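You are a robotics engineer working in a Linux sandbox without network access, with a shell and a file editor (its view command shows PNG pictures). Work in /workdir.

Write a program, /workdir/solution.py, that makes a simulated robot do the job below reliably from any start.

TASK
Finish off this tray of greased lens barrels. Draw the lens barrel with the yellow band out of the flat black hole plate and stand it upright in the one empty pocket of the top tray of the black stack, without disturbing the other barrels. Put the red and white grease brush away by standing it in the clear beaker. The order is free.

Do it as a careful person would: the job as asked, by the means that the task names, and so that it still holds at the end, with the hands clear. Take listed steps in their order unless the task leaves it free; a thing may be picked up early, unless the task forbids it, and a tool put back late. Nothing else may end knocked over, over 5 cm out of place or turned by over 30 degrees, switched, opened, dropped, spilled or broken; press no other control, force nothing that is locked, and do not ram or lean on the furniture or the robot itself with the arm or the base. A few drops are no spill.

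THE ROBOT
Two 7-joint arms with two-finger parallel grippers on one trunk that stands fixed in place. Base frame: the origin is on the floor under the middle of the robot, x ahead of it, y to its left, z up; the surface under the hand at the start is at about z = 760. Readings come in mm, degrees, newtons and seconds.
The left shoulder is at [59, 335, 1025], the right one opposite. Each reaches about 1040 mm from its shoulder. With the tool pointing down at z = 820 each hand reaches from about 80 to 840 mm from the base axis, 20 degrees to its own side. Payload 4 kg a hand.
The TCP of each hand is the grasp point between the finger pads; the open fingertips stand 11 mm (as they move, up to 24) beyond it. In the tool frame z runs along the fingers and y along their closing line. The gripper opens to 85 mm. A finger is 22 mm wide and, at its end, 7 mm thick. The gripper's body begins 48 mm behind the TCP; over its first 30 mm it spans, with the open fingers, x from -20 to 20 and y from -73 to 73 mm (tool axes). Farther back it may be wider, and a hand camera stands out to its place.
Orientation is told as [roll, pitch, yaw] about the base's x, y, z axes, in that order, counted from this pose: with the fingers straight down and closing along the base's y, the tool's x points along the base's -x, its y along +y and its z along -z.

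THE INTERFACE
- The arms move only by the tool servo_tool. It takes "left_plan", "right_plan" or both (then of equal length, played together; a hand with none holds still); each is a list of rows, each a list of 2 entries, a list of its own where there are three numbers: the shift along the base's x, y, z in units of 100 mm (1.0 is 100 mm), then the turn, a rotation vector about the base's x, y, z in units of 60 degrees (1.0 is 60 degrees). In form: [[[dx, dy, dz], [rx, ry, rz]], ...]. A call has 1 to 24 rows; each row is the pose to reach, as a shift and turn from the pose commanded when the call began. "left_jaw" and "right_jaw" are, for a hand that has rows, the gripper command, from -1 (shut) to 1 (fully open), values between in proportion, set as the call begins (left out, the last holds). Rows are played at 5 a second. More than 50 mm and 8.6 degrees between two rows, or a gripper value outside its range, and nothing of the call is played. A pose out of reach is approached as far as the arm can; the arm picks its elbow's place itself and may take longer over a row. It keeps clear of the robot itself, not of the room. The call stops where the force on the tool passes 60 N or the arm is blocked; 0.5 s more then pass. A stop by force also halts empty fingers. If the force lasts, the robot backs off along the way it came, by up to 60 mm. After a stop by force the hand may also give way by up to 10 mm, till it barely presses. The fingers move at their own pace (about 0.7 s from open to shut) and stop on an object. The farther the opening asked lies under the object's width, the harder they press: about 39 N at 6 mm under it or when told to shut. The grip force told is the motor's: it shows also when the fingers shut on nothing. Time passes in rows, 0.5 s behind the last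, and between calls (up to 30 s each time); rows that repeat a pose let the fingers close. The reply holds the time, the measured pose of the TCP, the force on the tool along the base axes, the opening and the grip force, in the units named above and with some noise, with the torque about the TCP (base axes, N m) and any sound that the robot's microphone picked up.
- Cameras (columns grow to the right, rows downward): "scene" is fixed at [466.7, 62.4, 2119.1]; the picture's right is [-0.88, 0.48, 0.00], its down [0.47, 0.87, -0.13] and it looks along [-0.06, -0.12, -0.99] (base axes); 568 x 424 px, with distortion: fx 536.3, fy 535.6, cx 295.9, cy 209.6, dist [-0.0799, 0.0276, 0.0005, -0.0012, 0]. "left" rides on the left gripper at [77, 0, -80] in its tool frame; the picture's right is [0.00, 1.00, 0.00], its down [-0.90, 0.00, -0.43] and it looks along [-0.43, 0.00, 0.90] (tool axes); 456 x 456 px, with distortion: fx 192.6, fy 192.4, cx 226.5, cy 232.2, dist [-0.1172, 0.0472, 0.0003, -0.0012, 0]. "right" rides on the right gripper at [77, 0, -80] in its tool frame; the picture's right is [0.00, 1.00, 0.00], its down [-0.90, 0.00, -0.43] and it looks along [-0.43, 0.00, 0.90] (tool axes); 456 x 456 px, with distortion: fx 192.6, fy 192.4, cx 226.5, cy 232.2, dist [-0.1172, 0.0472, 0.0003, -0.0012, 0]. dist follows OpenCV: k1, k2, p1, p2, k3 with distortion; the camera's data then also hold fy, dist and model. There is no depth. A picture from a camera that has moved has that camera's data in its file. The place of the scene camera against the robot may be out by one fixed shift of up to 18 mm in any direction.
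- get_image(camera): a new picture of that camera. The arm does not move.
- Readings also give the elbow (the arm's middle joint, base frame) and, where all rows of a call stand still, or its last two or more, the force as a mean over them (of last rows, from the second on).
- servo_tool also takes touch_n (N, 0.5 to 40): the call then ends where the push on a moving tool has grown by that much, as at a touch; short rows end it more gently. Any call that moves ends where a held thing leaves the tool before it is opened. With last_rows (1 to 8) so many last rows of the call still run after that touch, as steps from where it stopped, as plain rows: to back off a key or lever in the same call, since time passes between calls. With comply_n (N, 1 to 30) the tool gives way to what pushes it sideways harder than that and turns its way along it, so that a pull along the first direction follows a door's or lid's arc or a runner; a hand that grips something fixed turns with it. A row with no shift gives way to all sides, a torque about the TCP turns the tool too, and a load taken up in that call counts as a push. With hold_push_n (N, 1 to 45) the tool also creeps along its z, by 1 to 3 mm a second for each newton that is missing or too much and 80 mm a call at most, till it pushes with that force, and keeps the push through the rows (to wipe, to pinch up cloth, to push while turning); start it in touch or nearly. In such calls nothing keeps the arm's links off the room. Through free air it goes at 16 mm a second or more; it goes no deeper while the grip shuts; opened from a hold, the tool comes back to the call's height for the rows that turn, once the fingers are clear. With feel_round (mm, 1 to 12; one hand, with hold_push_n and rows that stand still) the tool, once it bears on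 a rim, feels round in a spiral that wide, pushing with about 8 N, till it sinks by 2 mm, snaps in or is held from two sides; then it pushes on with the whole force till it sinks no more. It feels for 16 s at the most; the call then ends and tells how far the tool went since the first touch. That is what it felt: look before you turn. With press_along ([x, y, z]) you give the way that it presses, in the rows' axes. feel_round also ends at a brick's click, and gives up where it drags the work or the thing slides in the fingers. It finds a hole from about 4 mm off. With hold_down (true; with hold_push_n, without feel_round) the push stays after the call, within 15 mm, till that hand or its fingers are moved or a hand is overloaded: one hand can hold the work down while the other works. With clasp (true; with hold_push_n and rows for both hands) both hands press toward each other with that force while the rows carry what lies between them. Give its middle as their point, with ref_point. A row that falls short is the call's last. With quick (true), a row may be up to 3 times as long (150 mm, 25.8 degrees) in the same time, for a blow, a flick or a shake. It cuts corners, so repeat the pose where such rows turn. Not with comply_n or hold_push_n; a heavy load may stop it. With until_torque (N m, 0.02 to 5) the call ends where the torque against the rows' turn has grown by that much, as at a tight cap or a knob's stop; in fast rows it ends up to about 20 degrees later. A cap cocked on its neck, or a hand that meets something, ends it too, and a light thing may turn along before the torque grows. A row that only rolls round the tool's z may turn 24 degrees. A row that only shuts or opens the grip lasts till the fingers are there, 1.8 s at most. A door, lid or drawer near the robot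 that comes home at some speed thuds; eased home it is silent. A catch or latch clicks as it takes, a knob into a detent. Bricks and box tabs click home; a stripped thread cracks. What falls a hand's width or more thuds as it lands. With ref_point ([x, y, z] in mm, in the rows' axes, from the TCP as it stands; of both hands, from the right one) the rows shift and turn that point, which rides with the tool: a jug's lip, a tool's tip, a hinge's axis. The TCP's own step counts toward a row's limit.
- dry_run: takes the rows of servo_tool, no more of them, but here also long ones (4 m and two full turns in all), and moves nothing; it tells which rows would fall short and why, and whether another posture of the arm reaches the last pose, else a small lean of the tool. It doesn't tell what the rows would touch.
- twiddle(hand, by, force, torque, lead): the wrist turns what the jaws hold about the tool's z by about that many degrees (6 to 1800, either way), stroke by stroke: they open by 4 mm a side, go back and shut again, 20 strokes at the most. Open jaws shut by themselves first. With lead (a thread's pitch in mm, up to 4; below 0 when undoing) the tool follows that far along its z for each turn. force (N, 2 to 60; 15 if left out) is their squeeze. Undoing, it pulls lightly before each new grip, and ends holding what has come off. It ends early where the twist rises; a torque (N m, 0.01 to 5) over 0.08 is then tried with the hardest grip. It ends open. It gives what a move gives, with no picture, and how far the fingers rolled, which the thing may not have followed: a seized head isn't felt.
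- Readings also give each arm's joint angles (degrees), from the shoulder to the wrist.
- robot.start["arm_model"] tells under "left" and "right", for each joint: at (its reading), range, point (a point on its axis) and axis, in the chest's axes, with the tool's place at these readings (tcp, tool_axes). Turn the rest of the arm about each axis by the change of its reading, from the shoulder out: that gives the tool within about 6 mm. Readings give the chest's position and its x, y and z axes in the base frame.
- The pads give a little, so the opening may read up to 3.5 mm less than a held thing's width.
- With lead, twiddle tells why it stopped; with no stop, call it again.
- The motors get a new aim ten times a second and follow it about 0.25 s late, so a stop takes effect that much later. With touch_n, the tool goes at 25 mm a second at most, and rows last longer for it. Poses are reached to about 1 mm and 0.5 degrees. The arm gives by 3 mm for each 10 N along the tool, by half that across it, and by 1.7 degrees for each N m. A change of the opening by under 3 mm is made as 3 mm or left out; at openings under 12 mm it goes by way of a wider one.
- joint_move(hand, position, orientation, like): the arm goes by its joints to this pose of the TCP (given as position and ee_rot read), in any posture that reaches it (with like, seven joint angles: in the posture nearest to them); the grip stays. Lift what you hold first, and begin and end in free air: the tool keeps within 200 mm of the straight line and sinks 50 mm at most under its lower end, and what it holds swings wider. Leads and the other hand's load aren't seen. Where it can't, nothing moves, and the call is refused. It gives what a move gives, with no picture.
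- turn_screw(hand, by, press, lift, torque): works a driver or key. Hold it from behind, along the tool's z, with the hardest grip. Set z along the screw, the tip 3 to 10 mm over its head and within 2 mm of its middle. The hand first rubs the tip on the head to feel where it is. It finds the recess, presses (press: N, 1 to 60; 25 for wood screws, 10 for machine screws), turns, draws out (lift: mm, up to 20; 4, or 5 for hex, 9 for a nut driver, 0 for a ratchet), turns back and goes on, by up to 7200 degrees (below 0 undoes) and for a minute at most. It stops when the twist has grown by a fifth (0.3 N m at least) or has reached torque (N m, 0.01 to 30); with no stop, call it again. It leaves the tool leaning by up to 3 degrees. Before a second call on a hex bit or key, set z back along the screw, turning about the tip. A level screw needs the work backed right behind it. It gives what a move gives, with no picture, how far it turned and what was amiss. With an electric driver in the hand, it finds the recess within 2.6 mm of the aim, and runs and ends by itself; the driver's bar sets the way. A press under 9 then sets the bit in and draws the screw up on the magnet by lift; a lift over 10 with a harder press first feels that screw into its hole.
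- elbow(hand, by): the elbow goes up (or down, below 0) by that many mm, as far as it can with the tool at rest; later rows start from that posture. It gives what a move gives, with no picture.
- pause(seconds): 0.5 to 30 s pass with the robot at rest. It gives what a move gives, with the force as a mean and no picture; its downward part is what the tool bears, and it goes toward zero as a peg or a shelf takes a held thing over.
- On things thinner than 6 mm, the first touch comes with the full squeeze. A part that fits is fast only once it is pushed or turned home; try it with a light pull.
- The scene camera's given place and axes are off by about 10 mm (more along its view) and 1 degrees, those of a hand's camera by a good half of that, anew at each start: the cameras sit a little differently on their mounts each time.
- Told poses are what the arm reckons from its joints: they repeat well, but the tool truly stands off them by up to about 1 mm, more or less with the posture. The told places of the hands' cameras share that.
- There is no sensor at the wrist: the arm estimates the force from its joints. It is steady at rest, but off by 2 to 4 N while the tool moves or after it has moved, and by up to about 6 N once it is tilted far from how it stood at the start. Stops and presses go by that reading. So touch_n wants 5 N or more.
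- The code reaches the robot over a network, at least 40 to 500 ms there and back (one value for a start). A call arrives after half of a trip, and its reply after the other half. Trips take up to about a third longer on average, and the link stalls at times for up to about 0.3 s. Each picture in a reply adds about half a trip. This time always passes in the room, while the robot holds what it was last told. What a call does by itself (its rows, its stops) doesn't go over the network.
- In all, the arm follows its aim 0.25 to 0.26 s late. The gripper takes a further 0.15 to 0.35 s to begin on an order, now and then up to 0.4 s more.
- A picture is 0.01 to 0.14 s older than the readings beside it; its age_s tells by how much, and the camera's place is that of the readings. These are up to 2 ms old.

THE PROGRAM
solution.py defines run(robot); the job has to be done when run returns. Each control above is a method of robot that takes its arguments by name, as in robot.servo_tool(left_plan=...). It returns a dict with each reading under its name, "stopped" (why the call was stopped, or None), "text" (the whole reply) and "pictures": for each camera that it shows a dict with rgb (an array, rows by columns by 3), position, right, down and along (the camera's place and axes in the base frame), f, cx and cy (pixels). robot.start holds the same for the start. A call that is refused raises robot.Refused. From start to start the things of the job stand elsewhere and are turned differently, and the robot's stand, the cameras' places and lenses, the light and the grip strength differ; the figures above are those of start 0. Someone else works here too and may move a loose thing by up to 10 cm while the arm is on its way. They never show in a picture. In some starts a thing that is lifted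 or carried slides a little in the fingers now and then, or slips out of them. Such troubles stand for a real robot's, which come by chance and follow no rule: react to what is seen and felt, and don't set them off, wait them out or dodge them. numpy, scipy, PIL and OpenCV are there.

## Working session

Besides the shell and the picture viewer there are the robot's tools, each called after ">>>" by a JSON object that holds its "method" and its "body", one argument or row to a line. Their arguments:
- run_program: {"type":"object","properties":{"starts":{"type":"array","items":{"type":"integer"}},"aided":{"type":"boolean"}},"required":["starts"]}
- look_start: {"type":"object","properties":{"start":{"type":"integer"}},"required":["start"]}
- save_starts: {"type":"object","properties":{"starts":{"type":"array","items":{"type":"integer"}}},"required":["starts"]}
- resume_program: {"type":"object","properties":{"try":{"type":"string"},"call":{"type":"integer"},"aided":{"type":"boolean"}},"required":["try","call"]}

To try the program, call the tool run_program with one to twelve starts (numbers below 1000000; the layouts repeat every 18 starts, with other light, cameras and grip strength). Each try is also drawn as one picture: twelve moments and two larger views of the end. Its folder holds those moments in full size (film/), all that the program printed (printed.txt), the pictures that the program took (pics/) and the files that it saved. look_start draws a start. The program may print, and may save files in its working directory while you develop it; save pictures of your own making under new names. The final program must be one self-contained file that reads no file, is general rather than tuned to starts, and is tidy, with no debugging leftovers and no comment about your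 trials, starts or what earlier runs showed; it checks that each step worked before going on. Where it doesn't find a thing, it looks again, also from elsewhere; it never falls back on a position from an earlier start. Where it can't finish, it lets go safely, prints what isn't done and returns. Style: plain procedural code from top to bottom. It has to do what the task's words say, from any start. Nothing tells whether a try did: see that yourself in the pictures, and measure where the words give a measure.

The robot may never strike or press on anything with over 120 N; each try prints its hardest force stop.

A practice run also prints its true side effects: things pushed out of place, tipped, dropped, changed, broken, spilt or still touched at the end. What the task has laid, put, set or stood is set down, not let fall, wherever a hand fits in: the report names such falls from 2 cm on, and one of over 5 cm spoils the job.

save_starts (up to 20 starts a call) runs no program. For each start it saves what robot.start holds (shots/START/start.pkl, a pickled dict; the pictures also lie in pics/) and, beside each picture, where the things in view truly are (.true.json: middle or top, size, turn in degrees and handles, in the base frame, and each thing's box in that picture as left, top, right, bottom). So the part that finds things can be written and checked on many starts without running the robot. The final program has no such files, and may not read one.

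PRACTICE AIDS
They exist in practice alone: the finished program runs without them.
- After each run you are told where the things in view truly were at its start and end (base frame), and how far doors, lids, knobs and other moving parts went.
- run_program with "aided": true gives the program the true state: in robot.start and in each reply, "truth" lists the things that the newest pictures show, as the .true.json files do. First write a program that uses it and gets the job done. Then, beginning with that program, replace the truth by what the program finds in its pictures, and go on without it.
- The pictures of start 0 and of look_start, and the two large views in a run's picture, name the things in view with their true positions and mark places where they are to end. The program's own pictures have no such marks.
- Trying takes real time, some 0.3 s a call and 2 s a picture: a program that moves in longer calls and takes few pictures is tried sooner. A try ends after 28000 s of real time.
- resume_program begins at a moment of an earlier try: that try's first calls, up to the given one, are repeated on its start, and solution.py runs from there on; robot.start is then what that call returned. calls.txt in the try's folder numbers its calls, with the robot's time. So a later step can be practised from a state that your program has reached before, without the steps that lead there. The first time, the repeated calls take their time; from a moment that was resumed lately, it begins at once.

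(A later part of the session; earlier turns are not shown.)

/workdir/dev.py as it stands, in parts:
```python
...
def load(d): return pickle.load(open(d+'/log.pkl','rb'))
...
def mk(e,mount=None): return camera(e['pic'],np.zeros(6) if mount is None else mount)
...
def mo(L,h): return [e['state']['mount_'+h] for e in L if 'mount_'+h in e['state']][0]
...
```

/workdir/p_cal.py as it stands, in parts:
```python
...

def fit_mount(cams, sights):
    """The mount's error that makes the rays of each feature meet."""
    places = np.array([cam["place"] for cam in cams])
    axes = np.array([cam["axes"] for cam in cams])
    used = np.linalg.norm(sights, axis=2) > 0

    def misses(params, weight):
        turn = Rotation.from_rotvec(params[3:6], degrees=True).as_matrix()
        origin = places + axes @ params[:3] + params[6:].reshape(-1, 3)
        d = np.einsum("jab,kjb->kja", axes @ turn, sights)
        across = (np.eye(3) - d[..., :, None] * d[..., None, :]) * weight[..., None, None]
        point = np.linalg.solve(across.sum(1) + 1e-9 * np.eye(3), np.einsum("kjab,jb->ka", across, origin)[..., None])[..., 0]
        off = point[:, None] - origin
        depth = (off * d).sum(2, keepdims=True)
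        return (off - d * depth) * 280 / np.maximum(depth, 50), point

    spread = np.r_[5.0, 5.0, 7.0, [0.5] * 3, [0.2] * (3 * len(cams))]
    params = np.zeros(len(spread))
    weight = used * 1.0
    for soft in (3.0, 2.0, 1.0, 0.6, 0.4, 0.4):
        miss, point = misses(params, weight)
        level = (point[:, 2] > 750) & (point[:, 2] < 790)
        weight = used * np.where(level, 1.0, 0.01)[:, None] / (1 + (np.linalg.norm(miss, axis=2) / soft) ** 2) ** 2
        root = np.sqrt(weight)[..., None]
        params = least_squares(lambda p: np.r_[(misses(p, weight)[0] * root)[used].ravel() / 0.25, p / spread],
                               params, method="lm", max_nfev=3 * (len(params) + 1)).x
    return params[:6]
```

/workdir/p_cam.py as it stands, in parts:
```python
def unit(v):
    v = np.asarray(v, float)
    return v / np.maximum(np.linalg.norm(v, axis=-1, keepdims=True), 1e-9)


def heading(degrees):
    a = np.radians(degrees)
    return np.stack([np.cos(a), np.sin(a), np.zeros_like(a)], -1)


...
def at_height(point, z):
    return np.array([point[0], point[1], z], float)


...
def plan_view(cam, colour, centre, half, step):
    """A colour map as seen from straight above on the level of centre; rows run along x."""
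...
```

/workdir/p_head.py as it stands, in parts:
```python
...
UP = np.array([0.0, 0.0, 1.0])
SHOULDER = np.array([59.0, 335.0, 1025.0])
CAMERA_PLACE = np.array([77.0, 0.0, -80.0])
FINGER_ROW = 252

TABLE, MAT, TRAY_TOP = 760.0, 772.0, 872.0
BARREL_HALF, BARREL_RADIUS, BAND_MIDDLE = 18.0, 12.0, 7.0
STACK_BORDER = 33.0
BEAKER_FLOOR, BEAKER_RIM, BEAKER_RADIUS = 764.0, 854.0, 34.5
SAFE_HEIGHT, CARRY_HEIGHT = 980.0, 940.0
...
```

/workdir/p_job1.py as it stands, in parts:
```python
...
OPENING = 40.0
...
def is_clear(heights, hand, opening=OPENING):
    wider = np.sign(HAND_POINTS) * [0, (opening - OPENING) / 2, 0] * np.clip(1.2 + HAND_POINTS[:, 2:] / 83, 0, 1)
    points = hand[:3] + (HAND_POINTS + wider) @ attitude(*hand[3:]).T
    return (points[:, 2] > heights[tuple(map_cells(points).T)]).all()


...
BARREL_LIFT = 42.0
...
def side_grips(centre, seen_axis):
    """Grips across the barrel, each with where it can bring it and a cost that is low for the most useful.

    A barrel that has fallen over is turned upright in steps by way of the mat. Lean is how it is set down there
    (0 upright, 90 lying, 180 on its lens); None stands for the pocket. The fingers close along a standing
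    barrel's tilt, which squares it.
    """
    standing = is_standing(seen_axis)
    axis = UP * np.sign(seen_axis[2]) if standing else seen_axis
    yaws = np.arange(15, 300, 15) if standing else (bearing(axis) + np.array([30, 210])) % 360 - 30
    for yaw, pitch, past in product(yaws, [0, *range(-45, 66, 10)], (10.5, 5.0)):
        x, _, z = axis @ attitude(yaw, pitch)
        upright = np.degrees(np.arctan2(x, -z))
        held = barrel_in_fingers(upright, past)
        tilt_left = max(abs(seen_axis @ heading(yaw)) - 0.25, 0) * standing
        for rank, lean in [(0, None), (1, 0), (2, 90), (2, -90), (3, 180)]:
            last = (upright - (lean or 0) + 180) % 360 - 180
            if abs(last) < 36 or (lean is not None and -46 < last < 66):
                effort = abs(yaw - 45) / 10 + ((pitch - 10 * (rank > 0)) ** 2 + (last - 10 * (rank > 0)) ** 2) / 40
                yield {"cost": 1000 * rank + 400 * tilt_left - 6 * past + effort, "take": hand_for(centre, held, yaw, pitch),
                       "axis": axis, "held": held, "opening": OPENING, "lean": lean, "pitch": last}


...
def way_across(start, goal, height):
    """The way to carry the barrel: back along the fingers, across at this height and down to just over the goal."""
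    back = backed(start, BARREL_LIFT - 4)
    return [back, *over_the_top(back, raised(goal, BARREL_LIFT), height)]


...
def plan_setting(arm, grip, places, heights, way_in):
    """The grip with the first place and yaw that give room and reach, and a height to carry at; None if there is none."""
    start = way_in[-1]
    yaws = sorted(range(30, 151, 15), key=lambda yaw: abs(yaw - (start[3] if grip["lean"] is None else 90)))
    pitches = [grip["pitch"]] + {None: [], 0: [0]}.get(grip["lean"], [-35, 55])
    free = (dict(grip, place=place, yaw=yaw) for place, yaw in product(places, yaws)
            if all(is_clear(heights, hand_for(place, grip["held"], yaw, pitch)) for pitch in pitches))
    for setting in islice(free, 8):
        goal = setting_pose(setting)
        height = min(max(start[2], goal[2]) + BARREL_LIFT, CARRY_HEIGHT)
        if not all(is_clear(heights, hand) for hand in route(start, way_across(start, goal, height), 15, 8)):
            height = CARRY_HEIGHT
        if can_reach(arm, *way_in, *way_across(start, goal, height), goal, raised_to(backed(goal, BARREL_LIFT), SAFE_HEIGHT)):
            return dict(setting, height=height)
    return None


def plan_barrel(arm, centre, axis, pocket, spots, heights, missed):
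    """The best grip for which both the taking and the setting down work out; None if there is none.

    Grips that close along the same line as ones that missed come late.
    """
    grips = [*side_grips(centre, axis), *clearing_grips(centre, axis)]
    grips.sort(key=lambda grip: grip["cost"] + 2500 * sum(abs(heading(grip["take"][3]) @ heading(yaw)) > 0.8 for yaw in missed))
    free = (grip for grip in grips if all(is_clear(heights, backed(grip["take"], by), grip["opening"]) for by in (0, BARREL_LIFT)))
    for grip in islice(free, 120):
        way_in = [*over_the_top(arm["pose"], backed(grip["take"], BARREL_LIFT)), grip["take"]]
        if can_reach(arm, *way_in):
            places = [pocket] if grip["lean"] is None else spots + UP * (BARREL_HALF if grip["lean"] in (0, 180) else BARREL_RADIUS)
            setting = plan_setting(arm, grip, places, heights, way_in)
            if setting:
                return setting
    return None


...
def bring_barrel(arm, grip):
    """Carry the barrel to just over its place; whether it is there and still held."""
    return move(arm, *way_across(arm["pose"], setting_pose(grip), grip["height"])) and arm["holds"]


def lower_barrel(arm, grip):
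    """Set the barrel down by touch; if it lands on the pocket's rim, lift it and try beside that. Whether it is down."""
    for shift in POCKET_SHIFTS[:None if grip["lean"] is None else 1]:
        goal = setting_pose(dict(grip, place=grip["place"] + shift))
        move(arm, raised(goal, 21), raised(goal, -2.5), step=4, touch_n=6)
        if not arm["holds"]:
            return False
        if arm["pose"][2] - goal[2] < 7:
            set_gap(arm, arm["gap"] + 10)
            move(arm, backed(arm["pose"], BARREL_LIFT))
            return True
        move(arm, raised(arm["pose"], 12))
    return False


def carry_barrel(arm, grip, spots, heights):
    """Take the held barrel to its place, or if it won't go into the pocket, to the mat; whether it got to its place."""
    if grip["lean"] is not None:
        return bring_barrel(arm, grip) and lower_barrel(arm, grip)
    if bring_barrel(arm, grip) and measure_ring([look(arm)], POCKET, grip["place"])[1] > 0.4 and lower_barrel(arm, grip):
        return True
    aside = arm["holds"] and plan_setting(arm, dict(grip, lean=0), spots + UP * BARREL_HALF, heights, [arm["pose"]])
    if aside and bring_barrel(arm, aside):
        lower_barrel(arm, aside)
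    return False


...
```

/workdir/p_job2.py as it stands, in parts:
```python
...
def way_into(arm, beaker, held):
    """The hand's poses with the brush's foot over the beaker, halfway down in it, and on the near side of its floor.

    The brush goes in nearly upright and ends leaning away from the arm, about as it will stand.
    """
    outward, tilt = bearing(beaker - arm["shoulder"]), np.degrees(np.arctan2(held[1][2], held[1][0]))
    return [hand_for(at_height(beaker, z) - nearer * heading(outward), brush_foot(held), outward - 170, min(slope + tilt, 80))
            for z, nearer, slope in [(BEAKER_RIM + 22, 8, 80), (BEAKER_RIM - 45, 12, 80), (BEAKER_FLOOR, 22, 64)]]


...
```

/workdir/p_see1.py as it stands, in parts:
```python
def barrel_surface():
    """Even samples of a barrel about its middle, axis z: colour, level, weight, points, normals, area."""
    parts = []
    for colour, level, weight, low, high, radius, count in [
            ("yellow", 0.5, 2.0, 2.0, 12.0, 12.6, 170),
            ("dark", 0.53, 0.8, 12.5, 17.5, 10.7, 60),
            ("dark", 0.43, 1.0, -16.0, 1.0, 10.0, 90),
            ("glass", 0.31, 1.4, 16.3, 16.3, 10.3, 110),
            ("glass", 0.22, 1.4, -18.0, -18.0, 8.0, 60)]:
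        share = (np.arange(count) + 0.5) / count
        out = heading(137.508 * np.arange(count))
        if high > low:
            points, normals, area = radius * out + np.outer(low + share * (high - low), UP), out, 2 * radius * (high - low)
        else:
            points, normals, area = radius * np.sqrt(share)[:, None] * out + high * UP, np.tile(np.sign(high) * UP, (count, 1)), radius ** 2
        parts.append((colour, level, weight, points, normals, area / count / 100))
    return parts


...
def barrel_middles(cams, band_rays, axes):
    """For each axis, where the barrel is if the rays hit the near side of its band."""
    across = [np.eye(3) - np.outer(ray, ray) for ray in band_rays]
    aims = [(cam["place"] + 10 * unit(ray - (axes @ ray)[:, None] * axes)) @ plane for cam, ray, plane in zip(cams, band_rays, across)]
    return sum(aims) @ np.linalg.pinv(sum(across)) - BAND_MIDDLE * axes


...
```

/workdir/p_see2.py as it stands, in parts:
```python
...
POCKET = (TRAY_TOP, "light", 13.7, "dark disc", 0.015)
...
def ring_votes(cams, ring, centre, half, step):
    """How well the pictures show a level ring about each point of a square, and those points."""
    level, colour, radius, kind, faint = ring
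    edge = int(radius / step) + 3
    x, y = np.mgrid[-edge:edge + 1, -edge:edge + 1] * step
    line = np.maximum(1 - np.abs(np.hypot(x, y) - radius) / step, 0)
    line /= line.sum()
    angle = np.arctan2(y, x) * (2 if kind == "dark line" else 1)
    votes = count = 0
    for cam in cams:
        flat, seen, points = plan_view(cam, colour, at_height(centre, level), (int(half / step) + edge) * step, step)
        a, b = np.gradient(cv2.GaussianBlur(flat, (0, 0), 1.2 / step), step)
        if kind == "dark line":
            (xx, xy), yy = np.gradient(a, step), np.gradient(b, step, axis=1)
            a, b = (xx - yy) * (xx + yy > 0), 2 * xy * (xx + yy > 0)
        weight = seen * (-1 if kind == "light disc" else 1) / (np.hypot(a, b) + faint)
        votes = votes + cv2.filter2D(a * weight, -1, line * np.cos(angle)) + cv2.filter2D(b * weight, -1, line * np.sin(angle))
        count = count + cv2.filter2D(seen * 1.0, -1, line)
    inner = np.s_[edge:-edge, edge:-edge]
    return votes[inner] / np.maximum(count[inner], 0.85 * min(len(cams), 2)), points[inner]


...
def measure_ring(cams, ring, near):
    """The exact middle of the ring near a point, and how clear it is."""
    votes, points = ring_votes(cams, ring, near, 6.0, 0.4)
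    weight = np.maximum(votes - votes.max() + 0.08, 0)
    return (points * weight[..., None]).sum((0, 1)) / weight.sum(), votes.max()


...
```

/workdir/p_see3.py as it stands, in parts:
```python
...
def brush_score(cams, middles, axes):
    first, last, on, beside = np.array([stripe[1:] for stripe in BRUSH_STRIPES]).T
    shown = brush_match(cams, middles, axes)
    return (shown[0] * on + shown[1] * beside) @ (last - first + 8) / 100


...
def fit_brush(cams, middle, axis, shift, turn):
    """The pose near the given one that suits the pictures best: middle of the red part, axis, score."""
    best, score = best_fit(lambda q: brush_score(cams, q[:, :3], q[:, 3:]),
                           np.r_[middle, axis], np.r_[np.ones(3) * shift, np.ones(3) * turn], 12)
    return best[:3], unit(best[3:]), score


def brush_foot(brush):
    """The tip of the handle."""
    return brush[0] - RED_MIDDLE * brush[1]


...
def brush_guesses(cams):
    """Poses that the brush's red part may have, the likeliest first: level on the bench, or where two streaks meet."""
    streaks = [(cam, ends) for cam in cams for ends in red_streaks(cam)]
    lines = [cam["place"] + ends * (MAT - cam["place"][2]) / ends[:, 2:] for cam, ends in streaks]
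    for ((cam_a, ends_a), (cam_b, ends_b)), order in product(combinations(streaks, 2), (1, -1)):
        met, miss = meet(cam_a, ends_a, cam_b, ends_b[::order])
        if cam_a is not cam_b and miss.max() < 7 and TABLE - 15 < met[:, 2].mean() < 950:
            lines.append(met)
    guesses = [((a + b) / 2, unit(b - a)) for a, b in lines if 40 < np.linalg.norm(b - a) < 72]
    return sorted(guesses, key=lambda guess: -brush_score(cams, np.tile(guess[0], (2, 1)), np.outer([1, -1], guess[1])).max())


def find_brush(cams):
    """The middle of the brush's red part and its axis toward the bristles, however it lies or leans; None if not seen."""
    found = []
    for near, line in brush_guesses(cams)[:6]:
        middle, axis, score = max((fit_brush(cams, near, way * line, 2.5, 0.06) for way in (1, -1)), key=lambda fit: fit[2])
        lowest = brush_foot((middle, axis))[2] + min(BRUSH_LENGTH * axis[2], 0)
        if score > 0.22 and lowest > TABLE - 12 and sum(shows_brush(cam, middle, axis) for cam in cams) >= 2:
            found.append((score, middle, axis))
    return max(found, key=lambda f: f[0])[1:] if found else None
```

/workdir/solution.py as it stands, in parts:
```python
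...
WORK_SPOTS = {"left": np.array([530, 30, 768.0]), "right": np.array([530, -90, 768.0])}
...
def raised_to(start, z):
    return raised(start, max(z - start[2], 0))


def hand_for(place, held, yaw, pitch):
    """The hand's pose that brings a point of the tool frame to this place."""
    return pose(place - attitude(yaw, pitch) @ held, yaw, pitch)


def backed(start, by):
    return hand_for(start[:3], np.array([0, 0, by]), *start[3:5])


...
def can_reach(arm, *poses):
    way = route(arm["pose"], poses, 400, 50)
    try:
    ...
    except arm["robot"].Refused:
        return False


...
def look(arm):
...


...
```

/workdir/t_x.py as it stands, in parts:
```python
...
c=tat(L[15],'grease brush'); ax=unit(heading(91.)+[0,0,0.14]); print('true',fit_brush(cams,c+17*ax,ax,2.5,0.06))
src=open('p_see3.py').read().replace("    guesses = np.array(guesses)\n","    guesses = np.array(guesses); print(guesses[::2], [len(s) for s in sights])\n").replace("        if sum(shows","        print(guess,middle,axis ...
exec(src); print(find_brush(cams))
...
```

```bash
cd /workdir && python3 - <<'E'
def sub(f,*pairs):
    s=open(f).read()
    for a,b in pairs:
        assert s.count(a)==1,(f,a,s.count(a))
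        s=s.replace(a,b)
    open(f,'w').write(s)
def head(f,title):
    s=open(f).read(); open(f,'w').write('# '+'-'*64+' '+title+'\n\n'+s)
head('p_cam.py','Geometry and cameras'); head('p_cal.py',"Calibrating a hand's camera"); head('p_see1.py','Finding the barrel')
head('p_see2.py','Finding the tray, the beaker and free places'); head('p_see3.py','Finding the brush')
sub('p_head.py',('''SHOULDER = np.array([59.0, 335.0, 1025.0])
CAMERA_PLACE = np.array([77.0, 0.0, -80.0])
FINGER_ROW = 252

''','''SHOULDER = np.array([59.0, 335.0, 1025.0])
CAMERA_PLACE = np.array([77.0, 0.0, -80.0])  # in the tool frame
FINGER_ROW = 252  # a hand's camera sees its own fingers below this row

# Heights and sizes of the bench and the things. Where they stand is found in the pictures.
'''))
s=open('p_cal.py').read()
old=s[:s.index("def fit_mount")]
new='# '+'-'*64+''' Calibrating a hand's camera

def match_patch(model, flat, seen, row, col, reach=22):
    """Where a patch lies in a plan view near this pixel, to a fraction of a pixel; None if that isn't clear."""
    edge = len(model) // 2 + reach
    if min(row, col) < edge or max(row, col) + edge >= len(flat) or not seen[row, col]:
        return None
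    fit = cv2.matchTemplate(flat[row - edge:row + edge + 1, col - edge:col + edge + 1], model, cv2.TM_CCOEFF_NORMED)
    a, b = np.unravel_index(fit.argmax(), fit.shape)
    row, col = row + a - reach, col + b - reach
    if fit[a, b] < 0.88 or min(a, b) == 0 or max(a, b) == 2 * reach or not seen[row, col]:
        return None
    near = fit[a - 1:a + 2, b - 1:b + 2].astype(float)
    cross = (near[2, 2] + near[0, 0] - near[2, 0] - near[0, 2]) / 4
    bend = np.array([[near[2, 1] + near[0, 1] - 2 * near[1, 1], cross],
                     [cross, near[1, 2] + near[1, 0] - 2 * near[1, 1]]])
    if np.linalg.eigvalsh(bend)[1] > -0.004:
        return None
    return [row, col] - np.linalg.solve(bend, [(near[2, 1] - near[0, 1]) / 2, (near[1, 2] - near[1, 0]) / 2])


def track_features(cams, centre):
    """Corners on the bench, matched between plan views: for each corner and camera its ray there, or zeros."""
    half, patch = 260, 12
    flats = []
    for cam in cams:
        flat, seen, points = plan_view(cam, "bright", centre, half, 1.0)
        seen &= unit(cam["place"] - points)[..., 2] > 0.6
        seen = cv2.erode(seen.astype(np.uint8), np.ones((2 * patch + 3,) * 2), borderValue=0)
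        flats.append((cv2.GaussianBlur(flat, (0, 0), 1.0), seen))
    sights = np.zeros((0, len(cams), 3))
    unused = np.ones_like(flats[0][1])
    for i, (flat, seen) in enumerate(flats[:-1]):
        corners = cv2.goodFeaturesToTrack(flat, 120, 0.004, 9, mask=seen & unused, blockSize=7)
        for col, row in ([] if corners is None else corners.reshape(-1, 2).astype(int)):
            model = flat[row - patch:row + patch + 1, col - patch:col + patch + 1]
            track = {j: (row, col) if j == i else match_patch(model, *other, row, col) for j, other in enumerate(flats)}
            track = {j: pixel for j, pixel in track.items() if pixel is not None}
            if len(track) >= 3:
                sights = np.vstack([sights, np.zeros((1, len(cams), 3))])
                for j, (r, c) in track.items():
                    cv2.circle(unused, (int(c), int(r)), 6, 0, -1)
                    sights[-1, j] = unit(centre + [r - half, c - half, 0] - cams[j]["place"]) @ cams[j]["axes"]
    return sights


'''
open('p_cal.py','w').write(s.replace(old,new))
sub('p_cal.py',('''        point = np.linalg.solve(across.sum(1) + 1e-9 * np.eye(3), np.einsum("kjab,jb->ka", across, origin)[..., None])[..., 0]
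''','''        pull = np.einsum("kjab,jb->ka", across, origin)[..., None]
        point = np.linalg.solve(across.sum(1) + 1e-9 * np.eye(3), pull)[..., 0]
'''))
sub('p_see1.py',('''            points, normals, area = radius * out + np.outer(low + share * (high - low), UP), out, 2 * radius * (high - low)
''','''            points = radius * out + np.outer(low + share * (high - low), UP)
            normals, area = out, 2 * radius * (high - low)
'''),('''            points, normals, area = radius * np.sqrt(share)[:, None] * out + high * UP, np.tile(np.sign(high) * UP, (count, 1)), radius ** 2
''','''            points = radius * np.sqrt(share)[:, None] * out + high * UP
            normals, area = np.tile(np.sign(high) * UP, (count, 1)), radius ** 2
'''),('''    aims = [(cam["place"] + 10 * unit(ray - (axes @ ray)[:, None] * axes)) @ plane for cam, ray, plane in zip(cams, band_rays, across)]
''','''    aims = [(cam["place"] + 10 * unit(ray - (axes @ ray)[:, None] * axes)) @ plane
            for cam, ray, plane in zip(cams, band_rays, across)]
'''))
sub('p_see2.py',('''        votes = votes + cv2.filter2D(a * weight, -1, line * np.cos(angle)) + cv2.filter2D(b * weight, -1, line * np.sin(angle))
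''','''        votes = votes + cv2.filter2D(a * weight, -1, line * np.cos(angle))
        votes = votes + cv2.filter2D(b * weight, -1, line * np.sin(angle))
'''))
sub('p_see3.py',('''    return sorted(guesses, key=lambda guess: -brush_score(cams, np.tile(guess[0], (2, 1)), np.outer([1, -1], guess[1])).max())
''','''    scores = [brush_score(cams, np.array([middle, middle]), np.array([line, -line])).max() for middle, line in guesses]
    return [guesses[i] for i in np.argsort(scores)[::-1]]
'''),('''    """The middle of the brush's red part and its axis toward the bristles, however it lies or leans; None if not seen."""''',
'''    """The middle of the brush's red part and its axis toward the bristles, however it lies; None if not seen."""'''),
('''        middle, axis, score = max((fit_brush(cams, near, way * line, 2.5, 0.06) for way in (1, -1)), key=lambda fit: fit[2])
''','''        fits = [fit_brush(cams, near, way * line, 2.5, 0.06) for way in (1, -1)]
        middle, axis, score = max(fits, key=lambda fit: fit[2])
'''))
sub('p_job1.py',('''                yield {"cost": 1000 * rank + 400 * tilt_left - 6 * past + effort, "take": hand_for(centre, held, yaw, pitch),
                       "axis": axis, "held": held, "opening": OPENING, "lean": lean, "pitch": last}
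''','''                yield {"cost": 1000 * rank + 400 * tilt_left - 6 * past + effort, "axis": axis, "held": held,
                       "take": hand_for(centre, held, yaw, pitch), "opening": OPENING, "lean": lean, "pitch": last}
'''),('''    """The grip with the first place and yaw that give room and reach, and a height to carry at; None if there is none."""''',
'''    """The grip with the first place and yaw that give room and reach, and a height to carry at; or None."""'''),
('''        if can_reach(arm, *way_in, *way_across(start, goal, height), goal, raised_to(backed(goal, BARREL_LIFT), SAFE_HEIGHT)):
''','''        away = raised_to(backed(goal, BARREL_LIFT), SAFE_HEIGHT)
        if can_reach(arm, *way_in, *way_across(start, goal, height), goal, away):
'''),('''    grips.sort(key=lambda grip: grip["cost"] + 2500 * sum(abs(heading(grip["take"][3]) @ heading(yaw)) > 0.8 for yaw in missed))
    free = (grip for grip in grips if all(is_clear(heights, backed(grip["take"], by), grip["opening"]) for by in (0, BARREL_LIFT)))
''','''    for grip in grips:
        grip["cost"] += 2500 * sum(abs(heading(grip["take"][3]) @ heading(yaw)) > 0.8 for yaw in missed)
    free = (grip for grip in sorted(grips, key=lambda grip: grip["cost"])
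            if all(is_clear(heights, backed(grip["take"], by), grip["opening"]) for by in (0, BARREL_LIFT)))
'''),('''            places = [pocket] if grip["lean"] is None else spots + UP * (BARREL_HALF if grip["lean"] in (0, 180) else BARREL_RADIUS)
            setting = plan_setting(arm, grip, places, heights, way_in)
''','''            on_mat = spots + UP * (BARREL_HALF if grip["lean"] in (0, 180) else BARREL_RADIUS)
            setting = plan_setting(arm, grip, [pocket] if grip["lean"] is None else on_mat, heights, way_in)
'''),('''    """Set the barrel down by touch; if it lands on the pocket's rim, lift it and try beside that. Whether it is down."""''',
'''    """Set the barrel down by touch, trying again close by if it lands on the pocket's rim; whether it is down."""'''),
('''    """Take the held barrel to its place, or if it won't go into the pocket, to the mat; whether it got to its place."""
    if grip["lean"] is not None:
        return bring_barrel(arm, grip) and lower_barrel(arm, grip)
    if bring_barrel(arm, grip) and measure_ring([look(arm)], POCKET, grip["place"])[1] > 0.4 and lower_barrel(arm, grip):
        return True
''','''    """Take the held barrel to its place, or if it won't go into the pocket, to the mat; whether it got to its place."""
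    if grip["lean"] is not None:
        return bring_barrel(arm, grip) and lower_barrel(arm, grip)
    over_pocket = bring_barrel(arm, grip) and measure_ring([look(arm)], POCKET, grip["place"])[1] > 0.4
    if over_pocket and lower_barrel(arm, grip):
        return True
'''))
sub('p_job2.py',('''    return [hand_for(at_height(beaker, z) - nearer * heading(outward), brush_foot(held), outward - 170, min(slope + tilt, 80))
            for z, nearer, slope in [(BEAKER_RIM + 22, 8, 80), (BEAKER_RIM - 45, 12, 80), (BEAKER_FLOOR, 22, 64)]]
''','''    stages = [(BEAKER_RIM + 22, 8, 80), (BEAKER_RIM - 45, 12, 80), (BEAKER_FLOOR, 22, 64)]
    feet = [(at_height(beaker, z) - nearer * heading(outward), slope) for z, nearer, slope in stages]
    return [hand_for(foot, brush_foot(held), outward - 170, min(slope + tilt, 80)) for foot, slope in feet]
'''))
E
./build.sh && awk 'length>120{print FILENAME":"NR": "length}' solution.py; cat > t_eq.py <<'E'
from dev import *
L=load('runs/034_start1215'); cams=[mk(e) for e in L[:8]]; sp=WORK_SPOTS['left']
a=track_features(cams,sp); g=dict(globals()); exec(open('old/v036/p_cal.py').read(),g); b=g['track_features'](cams,sp)
print(a.shape,b.shape,np.abs(a-b).max(), fit_mount(cams,a),mo(L,'left'))
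E
python3 t_eq.py; python3 t_bf.py 2>&1 | tail -5
```

```text
(185, 8, 3) (185, 8, 3) 0.0 [ 1.4  1.8 -6.3 -0.2  0.  -0.2] [ 1.4  1.8 -6.3 -0.2  0.  -0.2]
025_start9 18 3 [ 622. -239.  769.] err 1.6 True 0.42 0.29
026_start12 21 3 [854. -47. 776.] err 2.3 True 0.38 0.24
026_start5 21 3 [731. -50. 772.] err 2.9 True 0.38 0.30
76 of 76
err [1.9 3.1 3.9] yaw [0.3 0.6 0.8]
```

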